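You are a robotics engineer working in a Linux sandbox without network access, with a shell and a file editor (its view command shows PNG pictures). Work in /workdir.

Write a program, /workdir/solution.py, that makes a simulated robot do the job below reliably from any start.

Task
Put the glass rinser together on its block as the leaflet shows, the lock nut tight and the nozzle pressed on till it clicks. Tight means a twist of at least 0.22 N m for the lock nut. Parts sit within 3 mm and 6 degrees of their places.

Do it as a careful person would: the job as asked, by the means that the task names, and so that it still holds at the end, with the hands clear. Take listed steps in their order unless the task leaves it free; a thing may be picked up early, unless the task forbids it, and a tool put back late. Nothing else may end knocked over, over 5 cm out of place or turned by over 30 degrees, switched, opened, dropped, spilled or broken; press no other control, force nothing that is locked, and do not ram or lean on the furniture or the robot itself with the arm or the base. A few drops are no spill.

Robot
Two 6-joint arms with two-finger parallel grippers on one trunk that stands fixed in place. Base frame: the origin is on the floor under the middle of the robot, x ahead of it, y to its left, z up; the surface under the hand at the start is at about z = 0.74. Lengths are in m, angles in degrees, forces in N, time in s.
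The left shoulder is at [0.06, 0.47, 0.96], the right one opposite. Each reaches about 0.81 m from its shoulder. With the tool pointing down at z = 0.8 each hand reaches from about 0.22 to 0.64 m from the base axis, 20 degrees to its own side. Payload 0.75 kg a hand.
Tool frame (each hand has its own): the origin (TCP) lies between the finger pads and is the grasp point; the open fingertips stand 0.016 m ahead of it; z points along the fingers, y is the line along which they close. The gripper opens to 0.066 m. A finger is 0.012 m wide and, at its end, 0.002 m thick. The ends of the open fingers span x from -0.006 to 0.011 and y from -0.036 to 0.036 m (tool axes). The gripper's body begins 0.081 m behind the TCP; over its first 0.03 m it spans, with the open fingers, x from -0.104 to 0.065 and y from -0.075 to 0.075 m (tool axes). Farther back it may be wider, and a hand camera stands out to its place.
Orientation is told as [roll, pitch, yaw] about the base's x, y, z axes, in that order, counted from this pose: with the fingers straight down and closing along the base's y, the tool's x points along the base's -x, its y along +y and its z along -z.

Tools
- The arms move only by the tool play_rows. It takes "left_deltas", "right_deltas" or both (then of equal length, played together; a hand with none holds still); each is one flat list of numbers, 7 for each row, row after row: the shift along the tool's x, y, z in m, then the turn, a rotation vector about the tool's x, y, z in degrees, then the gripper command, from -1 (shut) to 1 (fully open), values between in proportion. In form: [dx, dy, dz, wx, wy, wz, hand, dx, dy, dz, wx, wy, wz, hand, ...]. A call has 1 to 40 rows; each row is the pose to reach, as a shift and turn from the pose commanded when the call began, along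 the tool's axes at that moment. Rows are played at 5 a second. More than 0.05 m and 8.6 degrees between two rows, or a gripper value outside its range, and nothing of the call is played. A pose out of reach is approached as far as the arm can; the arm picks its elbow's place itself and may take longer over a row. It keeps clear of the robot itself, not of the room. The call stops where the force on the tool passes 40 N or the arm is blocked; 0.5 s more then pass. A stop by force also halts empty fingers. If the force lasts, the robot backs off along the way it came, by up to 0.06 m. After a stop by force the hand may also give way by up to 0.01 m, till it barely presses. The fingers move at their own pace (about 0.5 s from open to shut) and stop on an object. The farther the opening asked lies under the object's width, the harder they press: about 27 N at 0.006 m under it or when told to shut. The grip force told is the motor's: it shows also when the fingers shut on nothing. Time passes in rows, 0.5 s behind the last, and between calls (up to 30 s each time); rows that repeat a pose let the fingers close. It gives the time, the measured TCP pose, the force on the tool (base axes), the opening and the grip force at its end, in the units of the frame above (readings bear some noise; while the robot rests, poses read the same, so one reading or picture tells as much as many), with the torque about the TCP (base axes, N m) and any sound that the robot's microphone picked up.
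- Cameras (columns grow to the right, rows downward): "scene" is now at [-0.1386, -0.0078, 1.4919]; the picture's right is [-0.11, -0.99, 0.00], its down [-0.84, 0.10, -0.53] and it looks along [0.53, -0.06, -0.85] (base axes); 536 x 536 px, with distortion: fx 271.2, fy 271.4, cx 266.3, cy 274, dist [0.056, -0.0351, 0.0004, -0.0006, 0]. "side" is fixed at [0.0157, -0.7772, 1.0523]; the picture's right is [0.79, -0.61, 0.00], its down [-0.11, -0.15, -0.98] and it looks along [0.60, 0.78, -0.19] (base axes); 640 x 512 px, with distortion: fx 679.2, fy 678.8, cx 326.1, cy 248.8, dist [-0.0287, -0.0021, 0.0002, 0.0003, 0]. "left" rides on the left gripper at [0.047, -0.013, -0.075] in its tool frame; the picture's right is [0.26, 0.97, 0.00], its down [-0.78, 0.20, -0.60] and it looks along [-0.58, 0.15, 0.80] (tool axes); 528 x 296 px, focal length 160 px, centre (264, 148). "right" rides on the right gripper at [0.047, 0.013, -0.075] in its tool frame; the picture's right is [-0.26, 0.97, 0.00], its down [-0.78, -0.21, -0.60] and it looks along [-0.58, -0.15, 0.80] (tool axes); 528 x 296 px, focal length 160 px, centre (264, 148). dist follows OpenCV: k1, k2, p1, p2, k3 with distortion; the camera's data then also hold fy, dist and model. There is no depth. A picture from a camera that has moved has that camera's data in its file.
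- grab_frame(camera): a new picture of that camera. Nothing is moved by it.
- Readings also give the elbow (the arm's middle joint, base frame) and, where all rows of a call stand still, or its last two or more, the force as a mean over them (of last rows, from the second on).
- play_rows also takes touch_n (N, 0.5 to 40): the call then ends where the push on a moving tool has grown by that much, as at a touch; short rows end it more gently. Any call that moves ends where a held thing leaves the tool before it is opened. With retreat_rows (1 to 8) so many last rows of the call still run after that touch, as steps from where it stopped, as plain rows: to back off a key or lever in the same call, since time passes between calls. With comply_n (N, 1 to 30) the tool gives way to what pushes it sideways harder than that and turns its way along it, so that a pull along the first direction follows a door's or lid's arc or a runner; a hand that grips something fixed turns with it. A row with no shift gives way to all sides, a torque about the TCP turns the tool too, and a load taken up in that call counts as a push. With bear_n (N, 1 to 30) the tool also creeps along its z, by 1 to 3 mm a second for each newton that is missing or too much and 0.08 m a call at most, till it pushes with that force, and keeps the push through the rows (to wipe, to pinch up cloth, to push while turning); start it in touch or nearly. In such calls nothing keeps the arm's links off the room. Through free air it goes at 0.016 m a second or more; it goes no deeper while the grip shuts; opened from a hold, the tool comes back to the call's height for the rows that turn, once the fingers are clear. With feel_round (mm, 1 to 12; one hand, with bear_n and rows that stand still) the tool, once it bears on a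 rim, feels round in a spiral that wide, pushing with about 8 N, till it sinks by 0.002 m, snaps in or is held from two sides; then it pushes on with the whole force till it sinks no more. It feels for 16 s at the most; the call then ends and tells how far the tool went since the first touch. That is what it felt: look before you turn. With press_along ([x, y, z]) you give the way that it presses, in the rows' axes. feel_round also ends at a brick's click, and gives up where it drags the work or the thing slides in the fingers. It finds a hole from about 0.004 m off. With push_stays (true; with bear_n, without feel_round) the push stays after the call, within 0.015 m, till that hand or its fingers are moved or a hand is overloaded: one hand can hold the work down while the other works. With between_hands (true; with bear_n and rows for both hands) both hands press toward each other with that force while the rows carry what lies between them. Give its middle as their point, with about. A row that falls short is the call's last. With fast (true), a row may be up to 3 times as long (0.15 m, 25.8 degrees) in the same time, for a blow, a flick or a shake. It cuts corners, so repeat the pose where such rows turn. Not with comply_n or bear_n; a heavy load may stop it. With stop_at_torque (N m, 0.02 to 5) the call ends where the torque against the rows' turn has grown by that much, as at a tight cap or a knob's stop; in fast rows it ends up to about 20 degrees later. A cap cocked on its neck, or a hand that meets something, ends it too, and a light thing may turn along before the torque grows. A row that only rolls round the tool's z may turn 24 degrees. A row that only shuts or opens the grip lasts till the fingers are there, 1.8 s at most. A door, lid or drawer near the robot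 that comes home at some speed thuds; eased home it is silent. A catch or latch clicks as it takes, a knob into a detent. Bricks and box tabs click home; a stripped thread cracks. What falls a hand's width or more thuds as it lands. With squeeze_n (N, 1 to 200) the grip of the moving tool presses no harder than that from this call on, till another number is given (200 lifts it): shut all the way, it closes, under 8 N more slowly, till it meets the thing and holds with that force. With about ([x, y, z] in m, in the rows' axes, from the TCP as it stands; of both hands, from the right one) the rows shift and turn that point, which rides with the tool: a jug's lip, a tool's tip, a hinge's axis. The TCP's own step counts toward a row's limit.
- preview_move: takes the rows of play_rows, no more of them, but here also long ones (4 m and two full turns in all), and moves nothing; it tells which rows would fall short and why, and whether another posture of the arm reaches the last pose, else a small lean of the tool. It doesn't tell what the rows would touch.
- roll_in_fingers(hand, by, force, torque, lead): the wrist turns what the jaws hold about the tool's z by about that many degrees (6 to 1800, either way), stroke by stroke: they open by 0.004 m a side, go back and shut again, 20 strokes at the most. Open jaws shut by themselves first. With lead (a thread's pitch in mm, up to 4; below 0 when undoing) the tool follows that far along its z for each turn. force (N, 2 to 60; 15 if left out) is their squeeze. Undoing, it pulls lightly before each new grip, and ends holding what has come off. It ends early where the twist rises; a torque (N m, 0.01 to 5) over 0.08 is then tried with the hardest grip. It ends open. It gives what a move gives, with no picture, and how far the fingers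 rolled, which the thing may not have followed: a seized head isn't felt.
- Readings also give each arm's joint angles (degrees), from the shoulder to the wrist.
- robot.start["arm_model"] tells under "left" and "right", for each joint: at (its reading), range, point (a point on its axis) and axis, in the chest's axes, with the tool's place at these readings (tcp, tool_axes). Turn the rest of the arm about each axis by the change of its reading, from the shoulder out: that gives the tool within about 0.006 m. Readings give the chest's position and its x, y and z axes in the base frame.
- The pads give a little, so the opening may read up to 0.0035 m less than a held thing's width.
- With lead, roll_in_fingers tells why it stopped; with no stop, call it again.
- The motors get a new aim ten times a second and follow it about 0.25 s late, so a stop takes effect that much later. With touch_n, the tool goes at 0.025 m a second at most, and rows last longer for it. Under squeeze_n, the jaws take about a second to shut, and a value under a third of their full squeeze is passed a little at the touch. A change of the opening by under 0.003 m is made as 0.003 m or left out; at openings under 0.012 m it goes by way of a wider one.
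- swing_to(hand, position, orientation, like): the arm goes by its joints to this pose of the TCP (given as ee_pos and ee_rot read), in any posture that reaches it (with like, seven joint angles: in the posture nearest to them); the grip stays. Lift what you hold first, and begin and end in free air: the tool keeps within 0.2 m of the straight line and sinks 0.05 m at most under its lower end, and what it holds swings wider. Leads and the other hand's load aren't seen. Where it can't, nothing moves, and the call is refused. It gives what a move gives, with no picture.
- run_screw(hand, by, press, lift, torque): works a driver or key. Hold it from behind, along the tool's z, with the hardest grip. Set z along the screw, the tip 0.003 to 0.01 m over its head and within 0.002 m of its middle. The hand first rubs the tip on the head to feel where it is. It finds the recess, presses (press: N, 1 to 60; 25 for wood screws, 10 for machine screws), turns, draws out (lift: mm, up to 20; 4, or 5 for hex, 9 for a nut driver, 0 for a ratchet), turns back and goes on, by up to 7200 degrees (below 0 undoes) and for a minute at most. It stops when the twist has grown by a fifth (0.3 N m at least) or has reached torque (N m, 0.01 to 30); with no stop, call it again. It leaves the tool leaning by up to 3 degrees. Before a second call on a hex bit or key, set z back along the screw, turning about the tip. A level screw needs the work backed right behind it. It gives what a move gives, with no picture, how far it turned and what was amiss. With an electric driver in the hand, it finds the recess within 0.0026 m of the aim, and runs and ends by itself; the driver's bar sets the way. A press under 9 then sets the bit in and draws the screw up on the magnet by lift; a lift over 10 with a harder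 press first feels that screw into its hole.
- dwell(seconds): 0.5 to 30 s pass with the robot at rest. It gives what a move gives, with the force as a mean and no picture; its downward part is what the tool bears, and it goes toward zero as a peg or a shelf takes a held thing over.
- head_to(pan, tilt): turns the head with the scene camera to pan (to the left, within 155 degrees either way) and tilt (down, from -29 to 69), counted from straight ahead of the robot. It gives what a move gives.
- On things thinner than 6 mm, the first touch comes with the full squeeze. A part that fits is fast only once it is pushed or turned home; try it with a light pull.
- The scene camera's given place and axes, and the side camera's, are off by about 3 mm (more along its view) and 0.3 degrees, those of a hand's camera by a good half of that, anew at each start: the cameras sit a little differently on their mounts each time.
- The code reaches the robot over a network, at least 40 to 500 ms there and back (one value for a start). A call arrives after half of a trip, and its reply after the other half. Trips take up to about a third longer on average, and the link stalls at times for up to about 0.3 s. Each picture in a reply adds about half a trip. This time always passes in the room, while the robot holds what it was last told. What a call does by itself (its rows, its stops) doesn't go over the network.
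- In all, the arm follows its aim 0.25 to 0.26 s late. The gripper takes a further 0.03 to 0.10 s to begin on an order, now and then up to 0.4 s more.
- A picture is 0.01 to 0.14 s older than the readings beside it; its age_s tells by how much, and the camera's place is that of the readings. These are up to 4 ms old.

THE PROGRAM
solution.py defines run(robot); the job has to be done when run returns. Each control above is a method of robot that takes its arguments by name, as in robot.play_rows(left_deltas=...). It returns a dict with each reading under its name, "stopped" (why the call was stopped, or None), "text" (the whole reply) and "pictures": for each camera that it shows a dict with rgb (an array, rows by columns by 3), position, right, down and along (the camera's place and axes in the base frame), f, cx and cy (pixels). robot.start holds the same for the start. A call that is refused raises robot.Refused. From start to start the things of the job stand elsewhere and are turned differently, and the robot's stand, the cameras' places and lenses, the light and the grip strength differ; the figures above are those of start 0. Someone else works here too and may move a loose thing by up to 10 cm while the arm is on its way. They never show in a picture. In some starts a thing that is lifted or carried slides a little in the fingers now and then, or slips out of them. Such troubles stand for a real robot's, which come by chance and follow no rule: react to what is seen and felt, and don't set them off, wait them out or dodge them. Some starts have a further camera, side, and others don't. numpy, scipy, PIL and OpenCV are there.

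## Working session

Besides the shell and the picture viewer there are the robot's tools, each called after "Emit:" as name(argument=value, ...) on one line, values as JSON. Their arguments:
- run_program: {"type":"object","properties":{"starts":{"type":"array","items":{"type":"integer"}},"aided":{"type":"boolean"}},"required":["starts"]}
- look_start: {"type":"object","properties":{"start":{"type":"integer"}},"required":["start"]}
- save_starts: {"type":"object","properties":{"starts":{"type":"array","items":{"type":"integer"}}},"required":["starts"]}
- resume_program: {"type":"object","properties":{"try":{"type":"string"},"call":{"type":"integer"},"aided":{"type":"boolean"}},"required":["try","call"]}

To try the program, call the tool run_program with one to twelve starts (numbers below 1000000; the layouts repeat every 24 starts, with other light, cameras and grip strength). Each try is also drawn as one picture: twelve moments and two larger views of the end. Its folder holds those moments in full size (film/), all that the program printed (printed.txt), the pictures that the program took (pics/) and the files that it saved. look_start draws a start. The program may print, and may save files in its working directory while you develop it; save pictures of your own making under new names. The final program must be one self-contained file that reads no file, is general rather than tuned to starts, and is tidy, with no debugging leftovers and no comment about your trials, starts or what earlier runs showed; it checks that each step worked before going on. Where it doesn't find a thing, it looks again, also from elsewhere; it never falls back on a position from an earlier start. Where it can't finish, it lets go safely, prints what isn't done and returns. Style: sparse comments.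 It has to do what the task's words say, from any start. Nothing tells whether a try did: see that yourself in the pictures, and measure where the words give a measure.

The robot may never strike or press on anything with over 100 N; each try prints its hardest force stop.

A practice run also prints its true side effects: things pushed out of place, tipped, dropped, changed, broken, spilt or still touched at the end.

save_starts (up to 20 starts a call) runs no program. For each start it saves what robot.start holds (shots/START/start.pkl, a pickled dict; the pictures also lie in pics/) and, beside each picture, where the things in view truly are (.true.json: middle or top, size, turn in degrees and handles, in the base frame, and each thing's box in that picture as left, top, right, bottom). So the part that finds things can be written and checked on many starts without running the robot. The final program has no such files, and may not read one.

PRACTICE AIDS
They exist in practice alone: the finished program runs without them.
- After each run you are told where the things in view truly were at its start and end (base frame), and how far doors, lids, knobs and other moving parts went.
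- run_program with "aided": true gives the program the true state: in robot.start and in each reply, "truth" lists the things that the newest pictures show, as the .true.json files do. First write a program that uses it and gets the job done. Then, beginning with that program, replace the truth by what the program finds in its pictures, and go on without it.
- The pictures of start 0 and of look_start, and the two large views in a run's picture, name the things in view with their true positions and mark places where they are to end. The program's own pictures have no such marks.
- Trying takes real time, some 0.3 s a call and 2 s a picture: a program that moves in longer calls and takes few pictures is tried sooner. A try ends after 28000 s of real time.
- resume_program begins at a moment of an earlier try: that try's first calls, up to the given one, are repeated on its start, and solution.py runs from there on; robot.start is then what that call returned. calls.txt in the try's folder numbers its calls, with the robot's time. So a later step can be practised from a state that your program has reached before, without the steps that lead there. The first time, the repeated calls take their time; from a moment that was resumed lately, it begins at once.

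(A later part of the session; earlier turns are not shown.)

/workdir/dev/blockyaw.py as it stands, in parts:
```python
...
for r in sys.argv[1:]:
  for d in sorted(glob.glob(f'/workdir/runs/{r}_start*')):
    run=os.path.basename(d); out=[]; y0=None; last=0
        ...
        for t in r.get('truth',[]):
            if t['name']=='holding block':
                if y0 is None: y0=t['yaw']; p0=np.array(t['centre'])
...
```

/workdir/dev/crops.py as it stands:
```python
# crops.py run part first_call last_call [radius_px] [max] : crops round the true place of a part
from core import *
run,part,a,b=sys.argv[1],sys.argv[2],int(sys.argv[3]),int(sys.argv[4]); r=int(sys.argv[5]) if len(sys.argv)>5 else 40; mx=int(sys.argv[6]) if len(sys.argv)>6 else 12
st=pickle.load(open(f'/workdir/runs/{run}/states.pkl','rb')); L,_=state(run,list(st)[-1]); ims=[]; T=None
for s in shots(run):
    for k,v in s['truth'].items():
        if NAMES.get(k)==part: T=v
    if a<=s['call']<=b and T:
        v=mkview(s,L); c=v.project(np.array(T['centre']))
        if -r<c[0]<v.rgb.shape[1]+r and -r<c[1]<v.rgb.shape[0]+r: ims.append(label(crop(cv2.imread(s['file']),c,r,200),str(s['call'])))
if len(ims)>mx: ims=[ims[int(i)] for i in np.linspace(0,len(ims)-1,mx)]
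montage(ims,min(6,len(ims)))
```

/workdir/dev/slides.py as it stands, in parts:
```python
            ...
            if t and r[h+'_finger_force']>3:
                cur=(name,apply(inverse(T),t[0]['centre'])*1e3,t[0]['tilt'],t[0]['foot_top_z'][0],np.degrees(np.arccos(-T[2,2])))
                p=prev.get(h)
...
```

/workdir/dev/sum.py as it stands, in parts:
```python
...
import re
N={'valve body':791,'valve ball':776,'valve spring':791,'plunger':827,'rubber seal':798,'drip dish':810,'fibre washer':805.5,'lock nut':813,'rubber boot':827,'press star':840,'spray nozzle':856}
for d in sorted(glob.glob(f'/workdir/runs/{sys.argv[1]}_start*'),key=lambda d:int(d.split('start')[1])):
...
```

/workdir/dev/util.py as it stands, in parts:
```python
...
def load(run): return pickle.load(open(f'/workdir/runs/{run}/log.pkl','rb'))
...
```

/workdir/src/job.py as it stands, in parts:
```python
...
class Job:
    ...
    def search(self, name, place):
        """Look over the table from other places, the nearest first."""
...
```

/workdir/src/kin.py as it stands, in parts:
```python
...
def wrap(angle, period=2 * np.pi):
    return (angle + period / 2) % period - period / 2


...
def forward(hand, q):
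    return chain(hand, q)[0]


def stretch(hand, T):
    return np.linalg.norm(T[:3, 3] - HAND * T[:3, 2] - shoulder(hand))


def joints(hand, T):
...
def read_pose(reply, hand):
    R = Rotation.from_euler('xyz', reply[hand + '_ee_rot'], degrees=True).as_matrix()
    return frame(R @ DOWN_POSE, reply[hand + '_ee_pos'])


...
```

```bash
cd /workdir; cat dev/util.py | head -30; awk '/STATE washer_held/,0' runs/045_start90/dev.txt | grep -B1 "  down" | grep -v "^--" | paste - - | sed 's/  in hand//; s/down 7 short//' | cut -c1-170 | head -42
```

```text
import sys,pickle,glob,json,os
sys.path.insert(0,'/workdir/src'); sys.path.insert(0,'/workdir/dev')
from kin import *
np.set_printoptions(precision=4,suppress=True,linewidth=180)
def load(run): return pickle.load(open(f'/workdir/runs/{run}/log.pkl','rb'))
def camT(p): return frame(np.array([p['right'],p['down'],p['along']]).T,p['position'])
def montage(ims,cols,out='/workdir/dev/m.png',scale=1):
    ims=[cv2.imread(i) if isinstance(i,str) else i for i in ims]
    if scale!=1: ims=[cv2.resize(i,None,fx=scale,fy=scale,interpolation=cv2.INTER_CUBIC if scale>1 else cv2.INTER_AREA) for i in ims]
    h=max(i.shape[0] for i in ims); w=max(i.shape[1] for i in ims)
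    ims=[cv2.copyMakeBorder(i,0,h-i.shape[0],0,w-i.shape[1],cv2.BORDER_CONSTANT) for i in ims]
    while len(ims)%cols: ims.append(np.zeros_like(ims[0]))
    cv2.imwrite(out,np.vstack([np.hstack(ims[i:i+cols]) for i in range(0,len(ims),cols)]))
def label(im,t):
    im=im.copy(); cv2.putText(im,t,(3,14),0,0.45,(0,0,0),3); cv2.putText(im,t,(3,14),0,0.45,(0,255,255),1); return im
def plot(series,w=620,h=260,title='',lines=True):
    im=np.full((h,w,3),255,np.uint8); cols=[(200,0,0),(0,0,220),(0,150,0),(0,140,220),(150,0,150),(0,0,0),(150,150,0),(120,120,120)]
    X=np.concatenate([np.asarray(s[0],float) for s in series]); Y=np.concatenate([np.asarray(s[1],float) for s in series])
    x0,x1,y0,y1=X.min(),X.max()+1e-9,Y.min(),Y.max()+1e-9
    def ticks(a,b):
        st=10**np.floor(np.log10((b-a)/2)); st*=1 if (b-a)/st<8 else 2
        return np.arange(np.ceil(a/st)*st,b,st)
    fx=lambda x:int(40+(x-x0)/(x1-x0)*(w-50)); fy=lambda y:int(h-20-(y-y0)/(y1-y0)*(h-35))
    for t in ticks(x0,x1): cv2.line(im,(fx(t),0),(fx(t),h-15),(225,225,225)); cv2.putText(im,f'{t:.4g}' if abs(t)>1e-9 else '0',(fx(t)-8,h-4),0,0.35,(0,0,0))
    for t in ticks(y0,y1): cv2.line(im,(35,fy(t)),(w,fy(t)),(225,225,225)); cv2.putText(im,f'{t:.4g}' if abs(t)>1e-9 else '0',(1,fy(t)+4),0,0.35,(0,0,0))
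    for i,s in enumerate(series):
        P=[(fx(a),fy(b)) for a,b in zip(s[0],s[1])]
        if lines: cv2.polylines(im,[np.array(P)],False,cols[i%8],1,cv2.LINE_AA)
        for p in P: cv2.circle(im,p,2,cols[i%8],-1)
    cv2.putText(im,title,(45,12),0,0.45,(0,0,0)); return im
 [-0.2  0.2  0.5  0.6 -0.5 -0. ] 0.609 at [347  -5 814] err [-3.3  1.8  0.7] tilt 1/1	   4.213 [ 0.1 -1.   4. ] [-2.1, 2.5, 8.3]
 [-0.4  0.1  0.6  0.6 -0.5 -0. ] 0.6061 at [347  -5 814] err [-3.3  1.9  0.7] tilt 0/1	   4.156 [ 0.3 -0.9  4.3] [0.2, 0.0, 8.0]
 [-0.3  0.   0.5  0.7 -0.6  0. ] 0.6947 at [347  -4 814] err [-3.7  1.2  0.7] tilt 1/1	   4.19 [ 0.1 -0.6  4.3] [0.0, 0.9, 6.8]
 [-0.3  0.   0.6  0.5 -0.6  0. ] 0.626 at [347  -5 814] err [-3.   2.1  0.6] tilt 0/1	   4.101 [-0.1 -0.5  4.3] [-0.6, 2.0, 5.5]
 [-0.3  0.1  0.5  0.8 -0.5 -0. ] 0.6183 at [346  -5 814] err [-2.9  1.5  1. ] tilt 0/1	   4.516 [ 0.2 -0.5  4.6] [0.4, 2.2, 6.7]
 [-0.2  0.1  0.5  0.8 -0.6 -0. ] 0.6 at [346  -5 814] err [-2.7  1.5  0.8] tilt 0/1	   4.321 [ 0.4 -2.3  4.3] [-0.6, 2.3, 7.1]
 [-0.1  0.2  0.4  0.6 -0.6 -0. ] 0.6207 at [347  -5 814] err [-3.2  1.5  0.6] tilt 1/1	   4.14 [ 0.1 -0.7  4.1] [-2.4, 4.2, 7.3]
 [-0.2 -0.   0.4  0.7 -0.5  0. ] 0.6515 at [347  -4 814] err [-3.4  1.3  0.7] tilt 1/1	   4.223 [-0.1  0.2  4.1] [1.5, 0.5, 10.2]
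 [ 0.1 -0.2  0.3  0.4 -0.4  0. ] 0.6255 at [348  -5 814] err [-4.1  1.9  1. ] tilt 0/1	   4.488 [ 0.2 -0.9  4.2] [-1.2, 3.3, 8.6]
 [-0.2 -0.1  0.6  0.4 -0.7  0. ] 0.6692 at [348  -5 814] err [-3.8  1.7  0.9] tilt 1/1	   4.352 [ 0.6 -1.3  4.4] [0.2, -0.7, 5.9]
 [-0.1 -0.1  0.3  0.6 -0.3  0. ] 0.6712 at [347  -4 814] err [-3.3  1.6  1.1] tilt 0/1	   4.57 [ 0.  -0.6  4.3] [0.3, 1.8, 5.9]
 [-0.  -0.2  0.4  0.5 -0.4  0. ] 0.6612 at [348  -5 814] err [-3.8  2.1  0.8] tilt 0/1	   4.308 [-0.3 -1.   4.2] [-0.7, 3.2, 7.3]
 [-0.1 -0.   1.1 -0.1  4.5  0. ] 0.5721 at [347  -5 814] err [-2.6  1.   0.1] tilt 5/5	   3.614 [ 1.  -0.7  4.4] [0.2, -0.9, 6.5]
 [-0.2  0.   0.6  0.6  4.   0. ] 0.6971 at [347  -4 815] err [-3.5  1.2  0.6] tilt 2/2	   5.113 [ 0.4 -1.6  5.1] [-0.6, 1.3, 7.8]
 [-0.2  0.2  0.9  0.9  3.2 -0. ] 0.6744 at [347  -5 815] err [-2.6  1.2 -0.2] tilt 1/0	   4.253 [-0.  -1.3  4.5] [-0.7, 4.5, 8.5]
 [0.  0.1 0.7 0.9 3.5 0. ] 0.6667 at [347  -5 815] err [-3.2  1.4  0. ] tilt 1/1	   4.545 [-0.5 -1.   4.5] [-0.5, 2.0, 7.9]
 [-0.1  0.1  1.   0.7  3.3 -0. ] 0.6457 at [347  -5 815] err [-2.8  1.3 -0.4] tilt 1/1	   4.123 [ 0.2 -1.2  4.8] [0.3, 1.0, 6.4]
 [-0.2  0.   0.9  0.4  3.8 -0. ] 0.7359 at [347  -4 815] err [-3.1  1.4 -0.1] tilt 1/1	   4.419 [ 0.2 -0.1  5.1] [-1.6, 1.6, 6.1]
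 [-0.1  0.2  0.8  0.5  3.6 -0. ] 0.7165 at [347  -5 815] err [-3.2  1.7 -0. ] tilt 1/1	   4.461 [-0.1 -0.9  5.1] [-0.9, 3.1, 5.9]
 [-0.  -0.   0.9  0.5  3.4  0. ] 0.6739 at [348  -5 815] err [-3.4  1.1 -0.1] tilt 1/1	   4.38 [-0.  -1.9  4.5] [-1.3, 5.4, 10.1]
 [-0.   0.3  0.9  1.   3.2 -0. ] 0.6929 at [347  -5 815] err [-2.8  1.5 -0.3] tilt 2/1	   4.215 [ 0.8 -0.5  4.9] [-0.7, 2.0, 7.0]
 [-0.   0.1  0.9  0.4  3.2 -0. ] 0.5878 at [347  -5 815] err [-2.7  1.6  0.1] tilt 2/2	   4.563 [ 1.2 -1.9  5.2] [0.4, 0.1, 4.9]
 [-0.5 -0.4  0.7 -0.6  5.6  0. ] 0.5039 at [348  -5 815] err [-2.9  0.4 -0. ] tilt 1/1	   4.48 [ 0.8 -1.1  4.4] [-0.7, 1.6, 11.4]
 [-0.2  0.1  1.2  0.5  8.2 -0. ] 0.662 at [348  -6 815] err [-2.7  0.9 -0.3] tilt 5/6	   4.179 [ 0.8 -1.5  5.2] [-3.1, 5.2, 9.1]
 [-0.7 -0.4  1.2  1.5  7.2  0. ] 0.6333 at [347  -5 815] err [-2.3  0.5  0. ] tilt 2/0	   4.522 [ 0.4 -1.3  4.9] [-2.4, 4.0, 7.5]
 [-0.6 -0.4  1.3  1.1  7.5  0. ] 0.6195 at [347  -5 815] err [-2.3  0.6 -0.3] tilt 2/4	   4.187 [ 0.8 -1.6  5.3] [-1.0, 1.7, 8.3]
 [-0.  -0.2  0.6  0.5  4.4  0. ] 0.7267 at [347  -4 815] err [-3.2  1.6  0.4] tilt 3/3	   4.871 [ 0.5 -0.3  5.1] [-1.0, 4.1, 9.1]
 [-0.1  0.1  1.   0.3  3.4 -0. ] 0.6941 at [347  -5 815] err [-2.2  2.  -0.3] tilt 1/1	   4.224 [ 0.1 -0.5  5.1] [1.0, 0.9, 9.6]
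 [-0.2 -0.2 -0.2 -0.3  1.3  0. ] 0.625 at [346  -6 816] err [-2.7  1.8 -0.1] tilt 2/2	   5.367 [ 0.3 -0.7  4.8] [-2.0, 4.5, 8.0]
 [-0.2  0.   0.2 -0.8  1.1 -0. ] 0.754 at [347  -4 815] err [-2.9  1.4 -0. ] tilt 1/2	   4.499 [ 0.7 -1.4  5. ] [-1.8, 0.8, 6.7]
 [-0.  -0.2 -0.2 -0.   1.1  0. ] 0.6714 at [347  -6 816] err [-2.7  1.7  0.1] tilt 2/1	   5.565 [ 0.3 -1.   5.5] [-1.4, 1.9, 7.8]
 [ 0.1  0.3 -0.2 -0.9  1.3 -0. ] 0.6702 at [347  -6 816] err [-3.1  1.7  0.1] tilt 1/1	   5.63 [-0.1 -1.5  5.5] [-0.1, 1.2, 8.9]
 [-0.4  0.1  0.4 -1.5  1.3 -0. ] 0.6987 at [348  -6 815] err [-3.2  1.6 -0. ] tilt 1/2	   4.457 [ 0.4 -1.8  5.2] [-0.9, 2.2, 7.8]
 [-0.4 -0.2 -0.  -0.5  1.1  0. ] 0.6122 at [347  -5 816] err [-3.4  1.6 -0.2] tilt 1/1	   5.336 [-0.  -0.7  5.3] [-0.5, 0.5, 6.6]
 [-0.2 -0.1 -0.1 -0.7  1.1 -0. ] 0.6523 at [347  -5 816] err [-3.5  1.3 -0.2] tilt 1/1	   5.342 [-0.2 -1.3  5.3] [-0.7, 2.8, 6.8]
 [-0.2 -0.4  0.2  0.4  2.2  0. ] 0.6662 at [348  -5 816] err [-3.2  1.  -0.1] tilt 2/1	   5.372 [ 0.3 -1.4  5.6] [0.0, 1.9, 7.2]
 [-0.4 -0.2  0.2  0.3  0.9  0. ] 0.687 at [346  -5 816] err [-2.5  0.5 -0.4] tilt 2/1	   5.13 [ 0.2 -1.1  5.2] [-0.6, 0.2, 8.3]
 [-0.5 -0.1  0.2 -0.1  1.4  0. ] 0.6279 at [346  -5 815] err [-2.6  1.2  0.3] tilt 0/2	   4.779 [-0.3 -2.1  5.3] [0.2, 0.5, 7.5]
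 [-0.2 -0.2  0.3 -1.4  2.1  0. ] 0.6736 at [348  -5 815] err [-3.2  0.7  0. ] tilt 1/2	   4.502 [ 0.4 -0.9  5.2] [0.1, 0.5, 6.2]
 [-0.2 -0.1 -0.1  0.   0.9  0. ] 0.6119 at [347  -6 816] err [-3.   1.4  0.1] tilt 2/1	   5.599 [-0.1 -1.3  5.6] [-0.8, 2.5, 8.4]
```

```bash
cd /workdir; python3 dev/pics.py 045_start90 290 304 3 6 1; cat dev/pics.py
```

```text
# pics.py run first last [cols] [max] [scale]
from util import *
run,a,b=sys.argv[1],int(sys.argv[2]),int(sys.argv[3]); cols=int(sys.argv[4]) if len(sys.argv)>4 else 2; mx=int(sys.argv[5]) if len(sys.argv)>5 else 4; sc=float(sys.argv[6]) if len(sys.argv)>6 else 1
ims=[label(cv2.resize(cv2.imread(s['file']),None,fx=sc,fy=sc,interpolation=cv2.INTER_AREA),str(s['call'])) for s in shots(run) if a<=s['call']<=b]
if len(ims)>mx: ims=[ims[int(i)] for i in np.linspace(0,len(ims)-1,mx)]
montage(ims,cols)
```

```bash
cd /workdir/dev; cat > t1.py <<'E'
from util import *
run=sys.argv[1]; a,b=int(sys.argv[2]),int(sys.argv[3]); names=sys.argv[4:]
for i,(n,k,r,note) in enumerate(load(run)):
    if a<=i<=b and n=='grab_frame':
        T={t['name']:t for t in r.get('truth',[])}
        print(i,*['%s %s t%s y%s'%(nm.split()[-1],[round(v*1e3,1) for v in t['centre']],t['tilt'],t['yaw']) for nm,t in T.items() if nm.split()[-1] in names])
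E
python3 t1.py 045_start90 290 345 body washer dish | head -24; python3 crops.py 045_start90 washer 294 330 60 8
```

```text
291 body [347.0, -4.0, 791.0] t0 y73.0 dish [346.0, -5.0, 810.0] t0 y-49.0 washer [346.0, -3.0, 874.0] t1 y-57.0
293 body [347.0, -4.0, 791.0] t0 y73.0 dish [346.0, -5.0, 810.0] t0 y-49.0 washer [347.0, -5.0, 827.0] t1 y-57.0
300 body [347.0, -4.0, 791.0] t0 y73.0 dish [346.0, -5.0, 810.0] t0 y-49.0 washer [347.0, -5.0, 814.0] t1 y-57.0
302 body [347.0, -4.0, 791.0] t0 y73.0 dish [346.0, -5.0, 810.0] t0 y-49.0 washer [349.0, -5.0, 823.0] t1 y-57.0
307 body [347.0, -4.0, 791.0] t0 y73.0 dish [346.0, -5.0, 810.0] t0 y-49.0 washer [347.0, -5.0, 814.0] t1 y-53.0
309 body [347.0, -4.0, 791.0] t0 y73.0 dish [346.0, -5.0, 810.0] t0 y-49.0 washer [347.0, -5.0, 822.0] t1 y-57.0
314 body [347.0, -4.0, 791.0] t0 y73.0 dish [346.0, -5.0, 810.0] t0 y-49.0 washer [347.0, -4.0, 814.0] t1 y-61.0
316 body [347.0, -4.0, 791.0] t0 y73.0 dish [346.0, -5.0, 810.0] t0 y-49.0 washer [345.0, -4.0, 820.0] t1 y-57.0
326 body [347.0, -4.0, 791.0] t0 y73.0 dish [346.0, -5.0, 810.0] t0 y-48.0 washer [347.0, -5.0, 814.0] t1 y-57.0
328 body [347.0, -4.0, 791.0] t0 y73.0 dish [346.0, -5.0, 810.0] t0 y-48.0 washer [348.0, -4.0, 823.0] t1 y-57.0
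338 body [347.0, -5.0, 791.0] t0 y73.0 dish [346.0, -5.0, 810.0] t1 y-48.0 washer [346.0, -5.0, 814.0] t1 y-57.0
340 body [347.0, -4.0, 791.0] t0 y73.0 dish [347.0, -5.0, 810.0] t0 y-48.0 washer [347.0, -5.0, 822.0] t1 y-57.0
```

View /workdir/dev/m.png

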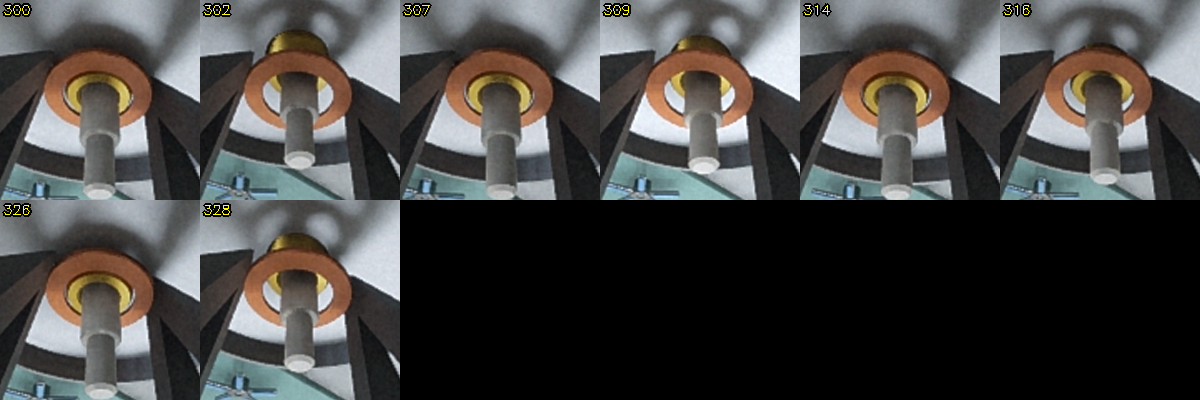

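```bash
cd /workdir/dev; cat > relyaw.py <<'E'
from util import *
import re
NAMES={'holding block':'block','valve body':'body','valve ball':'ball','valve spring':'spring','plunger':'plunger','rubber seal':'seal','drip dish':'dish','fibre washer':'washer','lock nut':'nut','rubber boot':'boot','press star':'star','spray nozzle':'nozzle'}
ON={'body':'block','plunger':'body','seal':'body','dish':'body','washer':'body','nut':'body','boot':'plunger','star':'plunger'}
rows={}
for r in sys.argv[1:]:
  for d in sorted(glob.glob(f'/workdir/runs/{r}_start*')):
    run=os.path.basename(d)
    try: L=load(run)
    except Exception: continue
    # frames in order with truth
    T={}; frames=[]
    for i,(n,k,rr,note) in enumerate(L):
        for t in rr.get('truth',[]):
            if t['name'] in NAMES: T[NAMES[t['name']]]=t
        if n=='grab_frame': frames.append((i,dict(T)))
    part=None; at=None; c0=0; first=False
    for l in open(d+'/dev.txt'):
        if l.startswith('STATE'): part=l.split()[1].rstrip('+').replace('_held',''); c0=int(l.split()[2])
        m=re.search(r'in hand.* at \[(.*?)\]',l)
        if m and part in ON:
            at=np.array(m.group(1).split(),int)
            for i,TT in frames:
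                if i>c0 and part in TT and (np.round(np.array(TT[part]['centre'])*1e3)==at).all(): c0=i; cur=TT; break
        if l.startswith('  down') and part in ON and at is not None:
            rows.setdefault(part,[]).append((run,int(l.split()[1]),float(l.split()[3]),cur[part]['yaw']-cur[ON[part]]['yaw'],cur[part]['foot_top_z'][0]*1e3,cur[part]['centre'][2]*1e3,np.hypot(*(np.array(cur[part]['centre'])-cur[ON[part]]['centre'])[:2])*1e3,cur[part]['tilt']))
pickle.dump(rows,open('relyaw.pkl','wb'))
print({k:len(v) for k,v in rows.items()})
E
ls ../runs | cut -c1-3 | uniq -c | awk '$1>3{printf "%s ",$2}'; python3 relyaw.py $(ls ../runs | cut -c1-3 | uniq -c | awk '$1>3{printf "%s ",$2}')
cat > t2.py <<'E'
from util import *
rows=pickle.load(open('relyaw.pkl','rb'))
for part,dep,zc in (('washer',5,813.5),('seal',10,807),('dish',10,820)):
    R=[r for r in rows[part] if r[1]>=dep or (part=='seal' and r[2]>3.4)]
    y=np.array([r[3] for r in R]); c=np.array([r[5]>zc for r in R]); runs=[r[0] for r in R]; w=np.array([1/runs.count(x) for x in runs])
    print(part,len(R),c.sum())
    cm=np.average(c,weights=w)
    print(' ',' '.join('%d:%.2f@%.0f'%(n,abs(z),np.degrees(np.angle(z))/n) for n in (6,8,10,12,14,16,18,20,24) for z in [np.average((c-cm)*np.exp(1j*n*np.radians(y)),weights=w)/cm]))
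    print('  caught',sorted(set((r[0][:3]+r[0][9:],int(wrap(r[3],36))) for r in R if r[5]>zc)))
    print('  fine',sorted(int(wrap(r[3],36)) for r in R if r[5]<=zc))
E
python3 t2.py | cut -c1-900
```

```text
005 007 024 028 040 045 Traceback (most recent call last):
  File "/workdir/dev/relyaw.py", line 18, in <module>
    for l in open(d+'/dev.txt'):
             ~~~~^^^^^^^^^^^^^^
FileNotFoundError: [Errno 2] No such file or directory: '/workdir/runs/005_start0/dev.txt'
Traceback (most recent call last):
  File "/workdir/dev/t2.py", line 2, in <module>
    rows=pickle.load(open('relyaw.pkl','rb'))
                     ~~~~^^^^^^^^^^^^^^^^^^^
FileNotFoundError: [Errno 2] No such file or directory: 'relyaw.pkl'
```

```bash
cd /workdir/dev; python3 relyaw.py 024 028 040 045; python3 t2.py | cut -c1-900
```

```text
{'body': 156, 'plunger': 65, 'seal': 88, 'dish': 69, 'washer': 85, 'nut': 26, 'boot': 59, 'star': 36}
washer 76 52
  6:0.29@3 8:0.04@18 10:0.53@16 12:0.66@-10 14:0.60@-1 16:0.30@4 18:0.13@7 20:0.15@-4 24:0.52@5
  caught [('02877', -16), ('04089', 14), ('045101', -15), ('04584', 5), ('04584', 9), ('04584', 13), ('04590', -18), ('04590', -14), ('04590', 0), ('04590', 4), ('04590', 6), ('04590', 8), ('04590', 10), ('04590', 14), ('04592', 14), ('04599', -14), ('04599', -10)]
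  fine [-18, -17, -17, -16, -15, -15, -13, -11, -8, -7, -6, -5, -5, -3, 3, 3, 4, 4, 4, 6, 6, 10, 13, 17]
seal 50 24
  6:0.18@24 8:0.18@3 10:0.54@16 12:0.24@-8 14:0.38@-6 16:0.30@0 18:0.49@-3 20:0.44@-1 24:0.16@4
  caught [('02872', 17), ('04087', -1), ('04091', 16), ('04091', 17), ('04092', -17), ('045100', -17), ('045100', -16), ('045100', -15), ('045100', -14), ('045100', 10), ('045100', 15), ('04593', 5), ('04593', 7), ('04593', 9), ('04593', 10), ('04593', 12), ('04593', 13), ('04593', 15), ('04599', 4)]
  fine [-16, -15, -12, -12, -12, -9, -8, -7, -5, -5, -2, 0, 0, 0, 1, 1, 3, 3, 3, 5, 8, 9, 12, 12, 12, 13]
dish 29 2
  6:0.96@-7 8:1.02@6 10:0.96@14 12:1.10@-11 14:0.94@-2 16:1.03@5 18:1.02@-9 20:1.05@-3 24:0.98@6
  caught [('02875', 15), ('04090', 13)]
  fine [-18, -14, -14, -13, -13, -10, -9, -9, -8, -7, -7, -5, -2, 1, 2, 2, 3, 5, 8, 8, 8, 9, 10, 12, 12, 14, 15]
```

```bash
cd /workdir/dev; cat > t2.py <<'E'
from util import *
rows=pickle.load(open('relyaw.pkl','rb'))
for part,dep,zc in (('washer',5,813.5),('seal',10,807)):
    R=[r for r in rows[part] if r[1]>=dep or (part=='seal' and r[2]>3.4)]
    for P in (30,22.5):
        print(part,P,'caught',sorted(set((r[0][1:3]+'.'+r[0][9:],int(wrap(r[3],P))) for r in R if r[5]>zc)))
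        print('  fine',sorted(int(wrap(r[3],P)) for r in R if r[5]<=zc))
print([(r[0][1:3]+'.'+r[0][9:],int(wrap(r[3],36)),round(r[5]),round(r[2],1)) for r in rows['washer'] if r[5]<=813.5])
E
python3 t2.py | sed "s/'//g" | cut -c1-900; cd ..;  awk '/STATE seal /,/STATE dish /' runs/045_start93/dev.txt | grep -v "stack\|CAUGHT" | head -44 | cut -c1-150
```

```text
washer 30 caught [(28.77, -10), (40.89, -10), (45.101, -9), (45.84, -13), (45.84, -9), (45.84, -5), (45.90, -14), (45.90, -10), (45.90, -6), (45.90, -2), (45.90, 12), (45.92, -10), (45.99, -8), (45.99, -4)]
  fine [-12, -11, -11, -11, -10, -9, -9, -9, -5, -5, -1, -1, -1, 0, 0, 0, 1, 9, 9, 10, 10, 10, 10, 10]
washer 22.5 caught [(28.77, -2), (40.89, 5), (45.101, -1), (45.84, -9), (45.84, -5), (45.84, 9), (45.90, -10), (45.90, -9), (45.90, -3), (45.90, 1), (45.90, 4), (45.90, 5), (45.90, 8), (45.90, 9), (45.92, 5), (45.99, 0), (45.99, 3)]
  fine [-8, -7, -7, -6, -6, -5, -5, -5, -4, -3, -2, -1, -1, -1, 2, 4, 4, 6, 6, 7, 8, 10, 10, 10]
seal 30 caught [(28.72, -13), (40.87, -1), (40.91, -8), (40.91, -7), (40.92, -11), (45.100, -8), (45.100, -3), (45.100, 1), (45.100, 2), (45.100, 3), (45.100, 4), (45.93, -7), (45.93, -6), (45.93, -5), (45.93, -3), (45.93, -2), (45.93, 0), (45.93, 1), (45.93, 3), (45.99, -8)]
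  fine [-12, -12, -11, -11, -11, -9, -9, -9, -9, -5, -5, -4, -1, -1, 0, 0, 0, 0, 0, 0, 0, 8, 9, 9, 10, 10]
seal 22.5 caught [(28.72, -5), (40.87, -1), (40.91, 7), (40.91, 8), (40.92, -3), (45.100, -8), (45.100, -3), (45.100, 1), (45.100, 2), (45.100, 3), (45.100, 4), (45.93, -6), (45.93, 0), (45.93, 2), (45.93, 4), (45.93, 5), (45.93, 7), (45.93, 8), (45.93, 10), (45.99, 0)]
  fine [-9, -8, -7, -7, -7, -7, -6, -5, -4, -4, -3, -1, -1, -1, 0, 2, 3, 4, 4, 6, 7, 7, 7, 9, 10, 10]
[(28.72, 4, 810, -2.6), (28.72, 4, 810, -1.0), (28.73, -15, 813, 0.3), (28.73, -15, 811, -0.3), (28.74, -13, 813, 1.3), (28.75, -15, 813, 0.9), (28.75, -15, 812, 0.9), (28.79, 16, 813, 1.1), (28.79, 17, 813, 2.7), (28.80, -5, 812, -0.9), (28.80, -5, 811, -1.1), (28.81, -16, 811, -0.5), (28.82, 6, 811, 0.8), (40.85, 6, 813, 1.3), (40.86, 10, 811, 1.2), (40.88, 4, 811, -0.3), (40.90, 3, 812, 1.3), (40.91, -3, 812, 0.7), (40.93, 3, 812, 0.7), (40.94, -17, 811, 0.5), (45.101, -11, 812, 1.4), (45.87, -8, 812, 2.0), (45.92, -17, 812, 1.7), (45.93, 4, 810, 0.5), (45.95, -6, 808, 1.4), (45.96, -7, 812, 2.1), (45.97, -5, 811, 0.5), (45.98, 13, 811, 1.8), (45.99, -18, 811, -0.4)]
STATE seal 179 t 393.1
  found seal at [538 207 755] err [-2.2  3.   0.5] tilt 0/0 89,83 31,65 15,29
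  hold cost 1.181 clear, slant, lean, q5, opening, pad 4.756 0 0 -28.6 62 [0.  0.  1.5]
  over seal 0.8098 at [538 207 755] err [-2.   2.8  0.5] tilt 0/0
    settle [0.1 1.2 0.6] trim [ 0.5 -0.7 -0. ]
    settle [-0.6 -0.3  0.9] trim [ 0.8 -0.5 -0.5]
  at seal 0.7786 at [538 207 755] err [-2.1  2.7  0.5] tilt 0/0
  grip 49.6 5.9
  in hand [ 0.9  0.1 -0.  -1.6  0.3  0. ] 0.659 at [539 206 782] err [-1.5  3.  -0.2] tilt 2/2
STATE seal_held 193 t 424.4
  in hand [-0.2  0.1  1.1  0.2 -0.6 -0. ] 0.6211 at [342   9 871] err [-1.7  2.4  0.7] tilt 1/1
  in hand [-0.2  0.1  1.2  0.1 -0.9 -0. ] 0.6039 at [341  10 827] err [-2.1  2.4  1.2] tilt 0/1
    settle [ 0.3 -1.  -0.2] trim [ 0.7 -0.  -0.4]
    settle [ 0.4 -1.2 -0.3] trim [ 0.4  0.6 -0.2]
    settle [ 0.7 -1.2 -0.2] trim [ 0.1  1.2 -0.1]
    settle [-1.   0.7 -0.4] trim [0.6 0.8 0.1]
    settle [-1.   0.7  0.1] trim [1.1 0.5 0. ]
    settle [ 1.4  0.2 -0. ] trim [0.4 0.4 0.1]
    settle [-2.   0.4 -0.6] trim [1.4 0.2 0.4]
    settle [0.3 0.6 0.9] trim [ 1.2 -0.1 -0.1]
  in hand [-0.1 -0.3  1.4 -0.1  8.8  0. ] 0.3933 at [342   9 812] err [-2.4  1.8  0.1] tilt 10/20
  in hand [ 0.   0.2  0.9 -1.8 19.3  0. ] 0.6496 at [342   9 812] err [-1.9  1.9  0.2] tilt 20/20
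  down 7 short 1.361 [-0.  -0.8  1.6] [0.2, -0.8, 2.2]
  in hand [-0.7 -0.4 -1.5 -0.  -0.5  0. ] 0.2774 at [343   8 812] err [-0.9  0.2  0.4] tilt 1/23
  in hand [-0.6  0.2 -1.  -3.  22.7  0. ] 0.6116 at [343   8 812] err [-0.4  0.3 -0.9] tilt 22/23
  down 16 short 9.205 [ 2.2 -3.   8.8] [0.8, -3.3, 3.3]
  in hand [ 0.4  0.2 -0.4 -0.9  7.1 -0. ] 0.7593 at [341  12 822] err [ 0.2 -1.3  0.7] tilt 7/8
   ! 212 left hand out of reach, approached as far as the arm can: row 1 (row 1: the arm can't take that pose from this posture; short by 0.004 m and 
    settle [1.9 1.5 2.7] trim [ 0.3 -0.8 -1.4]
    settle [ 4.1  3.8 15.4] trim [-1.2 -2.3 -2.9]
    settle [ 1.9  3.7 13.9] trim [-2.2 -3.8 -4.4]
    settle [ 0.4  3.1 11.3] trim [-2.4 -5.3 -5.9]
    settle [0.  1.1 9.1] trim [-2.4 -5.9 -6. ]
    settle [-0.7 -0.3 10.2] trim [-2.1 -5.7 -6. ]
    settle [-1.8  0.2  8. ] trim [-1.1 -5.8 -6. ]
    settle [-2.  -1.2  7.1] trim [-0.2 -5.2 -6. ]
  in hand [ 0.3  0.3 -0.3 -0.9  7.  -0. ] 0.7656 at [340  11 820] err [-0.  -1.4  0.8] tilt 5/5
  down 7 short 9.781 [ 0.3 -2.4 10. ] [-2.4, 3.9, 2.9]
  in hand [ 0.4  0.2 -0.4 -1.   7.1 -0. ] 0.7375 at [342   9 830] err [ 0.  -0.9  1.3] tilt 5/5
    settle [ 4.8 -2.7 12.1] trim [-1.7 -3.9 -6. ]
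    settle [ 6.  -0.8 14.5] trim [-3.2 -3.5 -6. ]
    settle [ 5.5  0.9 16. ] trim [-4.7 -3.9 -6. ]
    settle [ 4.7  0.8 14.9] trim [-6.  -4.4 -6. ]
    settle [ 2.2  0.3 14.9] trim [-6.  -4.5 -6. ]
```

```bash
cd /workdir/dev; cat > t3.py <<'E'
from util import *
run=sys.argv[1]; a,b=int(sys.argv[2]),int(sys.argv[3])
for i,(n,k,r,note) in enumerate(load(run)):
    if a<=i<=b and n!='grab_frame':
        h=note['hand']; q=joints(h,read_pose(r,h)); 
        rows=len(k.get(h+'_deltas',[]))//7
        print(i,n[:4],rows,'q',np.degrees(q).round(0),'aim-q',np.degrees(note['aim']-q).round(1),'str %.0f'%(1e3*stretch(h,forward(h,note['aim']))),r[h+'_contact_force'],[l[:170] for l in r['text'].split('\n') if 'reach' in l or 'left the' in l])
E
python3 t3.py 045_start93 205 222; python3 pics.py 045_start93 206 235 3 6 0.8
```

```text
205 play 5 q [-56.  45.  64.  -6.  71.  -3.] aim-q [-0.3 -0.3 -0.5 -0.2 -0.   0. ] str 545 [1.6, -0.8, 2.2] []
206 play 4 q [-57.  46.  64.  -6.  70.  -3.] aim-q [-0.2 -0.4 -0.1 -0.1 -0.4  0. ] str 543 [0.2, -0.8, 2.2] []
208 play 6 q [-56.  34.  90. -10.  35.   0.] aim-q [ 0.2 -1.1  0.   0.  -0.5  0.2] str 468 [0.8, -3.3, 3.3] []
210 play 6 q [-55.  28. 110. -92.   5.  82.] aim-q [ 0.2 -1.9  0.2 -3.9 -0.1  3.6] str 395 [2.9, -4.2, -2.4] []
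212 play 5 q [ -55.   27.  110. -106.    5.   96.] aim-q [ -2.    0.4   4.4 -71.    7.8  65.8] str 375 [2.4, -4.6, -2.9] ["left hand out of reach, approached as far as the arm can: row 1 (row 1: the arm can't take that pose from this posture; short by 0.004 m and 3.0 degrees)"]
213 play 5 q [ -55.   26.  111. -118.    5.  107.] aim-q [ -2.1   2.    4.  -59.8   8.5  55.7] str 374 [0.3, -1.1, 1.2] []
214 play 5 q [ -55.   26.  112. -122.    5.  111.] aim-q [ -2.4   2.1   3.8 -56.6   8.6  52.6] str 373 [0.6, -0.2, 0.5] []
215 play 5 q [ -55.   26.  112. -121.    5.  110.] aim-q [ -2.6   2.1   3.8 -58.6   8.9  54.2] str 372 [1.1, 0.8, 0.8] []
216 play 5 q [ -55.   26.  112. -130.    6.  118.] aim-q [ -2.5   2.    3.5 -50.5   8.9  46.2] str 372 [-1.0, -0.5, 1.6] []
217 play 5 q [ -55.   26.  112. -134.    6.  122.] aim-q [ -2.4   2.3   3.2 -47.3   8.9  43. ] str 372 [0.3, -1.4, 2.0] []
218 play 5 q [ -55.   26.  112. -132.    5.  120.] aim-q [ -2.4   2.2   3.2 -49.1   9.1  44.8] str 372 [-0.4, 1.0, 2.5] []
219 play 5 q [ -55.   26.  112. -125.    5.  113.] aim-q [ -2.3   2.1   3.2 -56.2   9.2  51.9] str 373 [-1.5, 1.5, 2.8] []
220 play 4 q [ -55.   28.  111. -137.    6.  125.] aim-q [ -2.2   2.2   2.5 -43.5   9.4  39.3] str 378 [-2.4, 3.9, 2.9] []
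222 play 4 q [ -54.   27.  110. -104.    9.   96.] aim-q [ -1.6   0.2   3.5 -58.1   5.5  54.1] str 379 [0.2, -0.2, -1.2] []
```

View /workdir/dev/m.png

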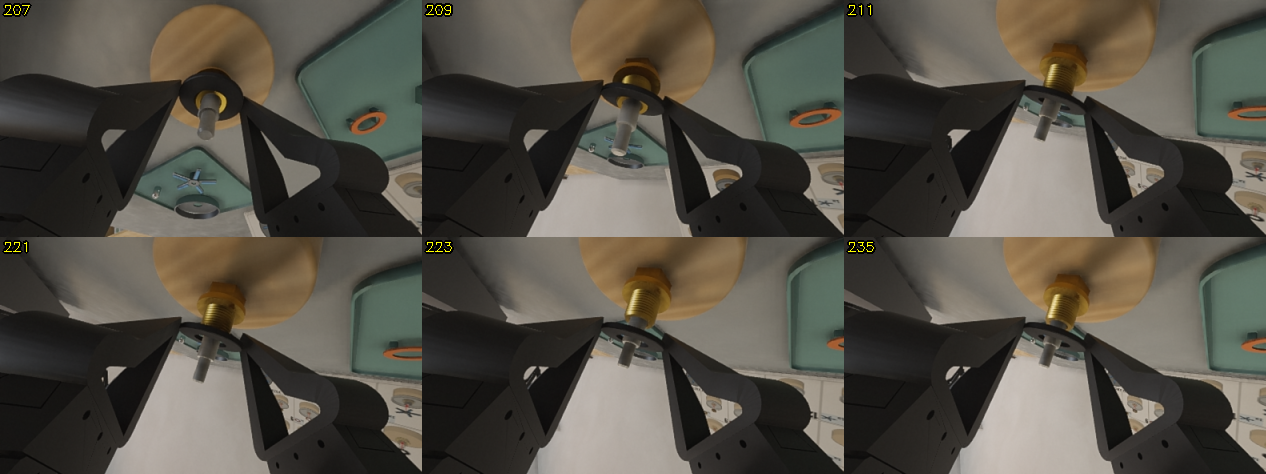

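```bash
cd /workdir/dev; cat > t2.py <<'E'
from util import *
rows=pickle.load(open('relyaw.pkl','rb'))
R=[r for r in rows['body'] if r[1]<8 and r[0][:3]>='040']
o={}
for r in R: o.setdefault(r[0][1:3]+'.'+r[0][9:],[]).append('%d/%.0f%s'%(wrap(r[3],60),r[6],'X' if r[5]>803.5 else ''))
print(' | '.join(k+' '+' '.join(v) for k,v in o.items()))
E
python3 t2.py; cd ..; awk '/STATE body /,/STATE ball /' runs/045_start100/dev.txt | grep -v "settle\|CAUGHT" | head -24 | cut -c1-150; awk '/STATE body /,/STATE ball /' runs/045_start100/dev.txt | grep "stack"
```

```text
40.85 -1/0 | 40.86 2/1 | 40.87 4/0 7/1 1/1 | 40.88 -2/1 | 40.89 1/0 | 40.90 2/1 | 40.91 -1/1X 1/0 | 40.92 11/0 14/1X 9/0 12/1X 12/1X 11/0X 12/1X 0/1 | 40.93 2/1 | 40.94 3/2X 6/1X 0/1X 4/0 4/2X 3/0 | 40.95 11/2X 15/2X 9/3X 12/3X 12/1X 12/1X 12/3X -2/3X 1/4X -5/4X -1/5X -1/4X -1/4X -1/5X 20/1X 23/1X 17/1X 20/1X 20/2X 20/1X 20/2X -8/16X -5/21X -11/21X -8/20X -8/19X -8/21X -8/19X | 45.100 1/1 6/0 -1/1X 3/1X 3/0 3/0 7/0 -1/2 10/0 15/0X 7/1 11/1X 11/1X 11/1X 15/1X 7/1 -2/0 | 45.101 0/0 | 45.84 -1/0 | 45.87 0/0 | 45.90 1/1 | 45.92 4/0 8/0 1/1 | 45.93 1/0 | 45.95 1/0 5/0 -3/0 0/0 | 45.96 2/1 | 45.97 4/1 9/1X 1/0 | 45.98 -1/1X 3/0 | 45.99 2/0 6/0 -1/0
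STATE body 54 t 157
  stack block 0.8667 at [343   9 760] err [-1.1 -2.7  0.8] tilt 0/0 yawerr -1
  found body at [439 231 769] err [ 0.3 -2.1  1.1] tilt 0/0 yawerr -0 81,43 33,29L 32,29L
  hold cost 0.2262 clear, slant, lean, q5, opening, pad 26.46 0 0 -4.432 37 [ 0.  0. 37.]
  over body 0.764 at [439 231 769] err [ 0.4 -2.2  1.1] tilt 0/0 yawerr -0
  at body 0.6848 at [439 231 769] err [ 0.3 -2.1  1.1] tilt 0/0 yawerr -0
  grip 24.1 21.9
  in hand [-0.1 -0.1  0.6 -0.3 -0.6 -0. ] 0.6843 at [438 230 793] err [ 0.6 -2.1  0.2] tilt 0/1 yawerr -1
STATE body_held 73 t 203.4
  in hand [-0.   0.1  0.3 -0.5  1.6  0. ] 0.6728 at [340  12 833] err [-0.4 -2.   0.8] tilt 3/1 yawerr -1
  in hand [ 0.1 -0.   0.3  0.2  1.6 -0. ] 0.7068 at [342   9 814] err [-0.6 -1.7  1.6] tilt 1/1 yawerr -1
  in hand [-0.   0.1  0.3 -0.2  1.7  0. ] 0.6782 at [343   8 803] err [-0.3 -2.3  0.9] tilt 1/0 yawerr -2
  down 6 short 4.873 [ 0.5 -0.6  4.8] [-0.4, 2.0, 7.4]
  in hand [ 0.1  0.   0.3 -0.1  3.3 -0. ] 0.6706 at [342  10 806] err [-0.6 -2.2  1.4] tilt 2/1 yawerr -2
  in hand [-0.   0.1 -0.  -0.4  0.2  0. ] 0.6609 at [343   9 803] err [-0.3 -2.5  1.5] tilt 3/3 yawerr -3
  down 6 short 5.498 [0.5 0.3 5.2] [-0.5, 1.9, 7.5]
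  in hand [ 0.3 -0.2 -0.   0.5  1.8  0. ] 0.6056 at [342   8 807] err [-1.2 -1.5  1.4] tilt 2/0 yawerr -4
  in hand [ 0.   0.1  0.1  0.   0.3 -0. ] 0.6775 at [343   8 804] err [ 0.1 -2.8  1. ] tilt 2/2 yawerr -4
  down 6 short 6.052 [ 0.9 -1.1  6.1] [0.1, 1.1, 7.2]
  in hand [ 0.1  0.2  0.6 -0.2  4.8 -0. ] 0.5267 at [343   8 808] err [-0.9 -1.4  1.2] tilt 5/1 yawerr -4
  in hand [ 0.   0.1  0.  -0.3  0.9  0. ] 0.7262 at [343   8 804] err [ 0.2 -2.1  1.1] tilt 4/4 yawerr -4
  down 6 short 6.158 [ 0.3 -0.1  5.5] [-1.2, 4.2, 8.4]
  in hand [ 0.1  0.   0.2  0.1  1.7 -0. ] 0.6687 at [344   8 809] err [-0.1 -1.8  1. ] tilt 1/0 yawerr -4
  in hand [ 0.   0.1  0.1 -0.2  1.   0. ] 0.6845 at [343   9 803] err [-0.3 -2.6  1.2] tilt 1/1 yawerr -4
  stack block 0.8667 at [343   9 760] err [-1.1 -2.7  0.8] tilt 0/0 yawerr -1
  stack block 0.7154 at [343   9 760] err [-0.5 -2.8  0.8] tilt 0/0 yawerr -1
  stack block 0.7589 at [343   9 760] err [-0.7 -2.9  0.8] tilt 0/0 yawerr 0
  stack block 0.8713 at [343   9 760] err [-0.6 -2.7  0.8] tilt 0/0 yawerr -1
  stack body 0.8484 at [343   9 791] err [-0.5 -2.6  0. ] tilt 0/0 yawerr 1
```

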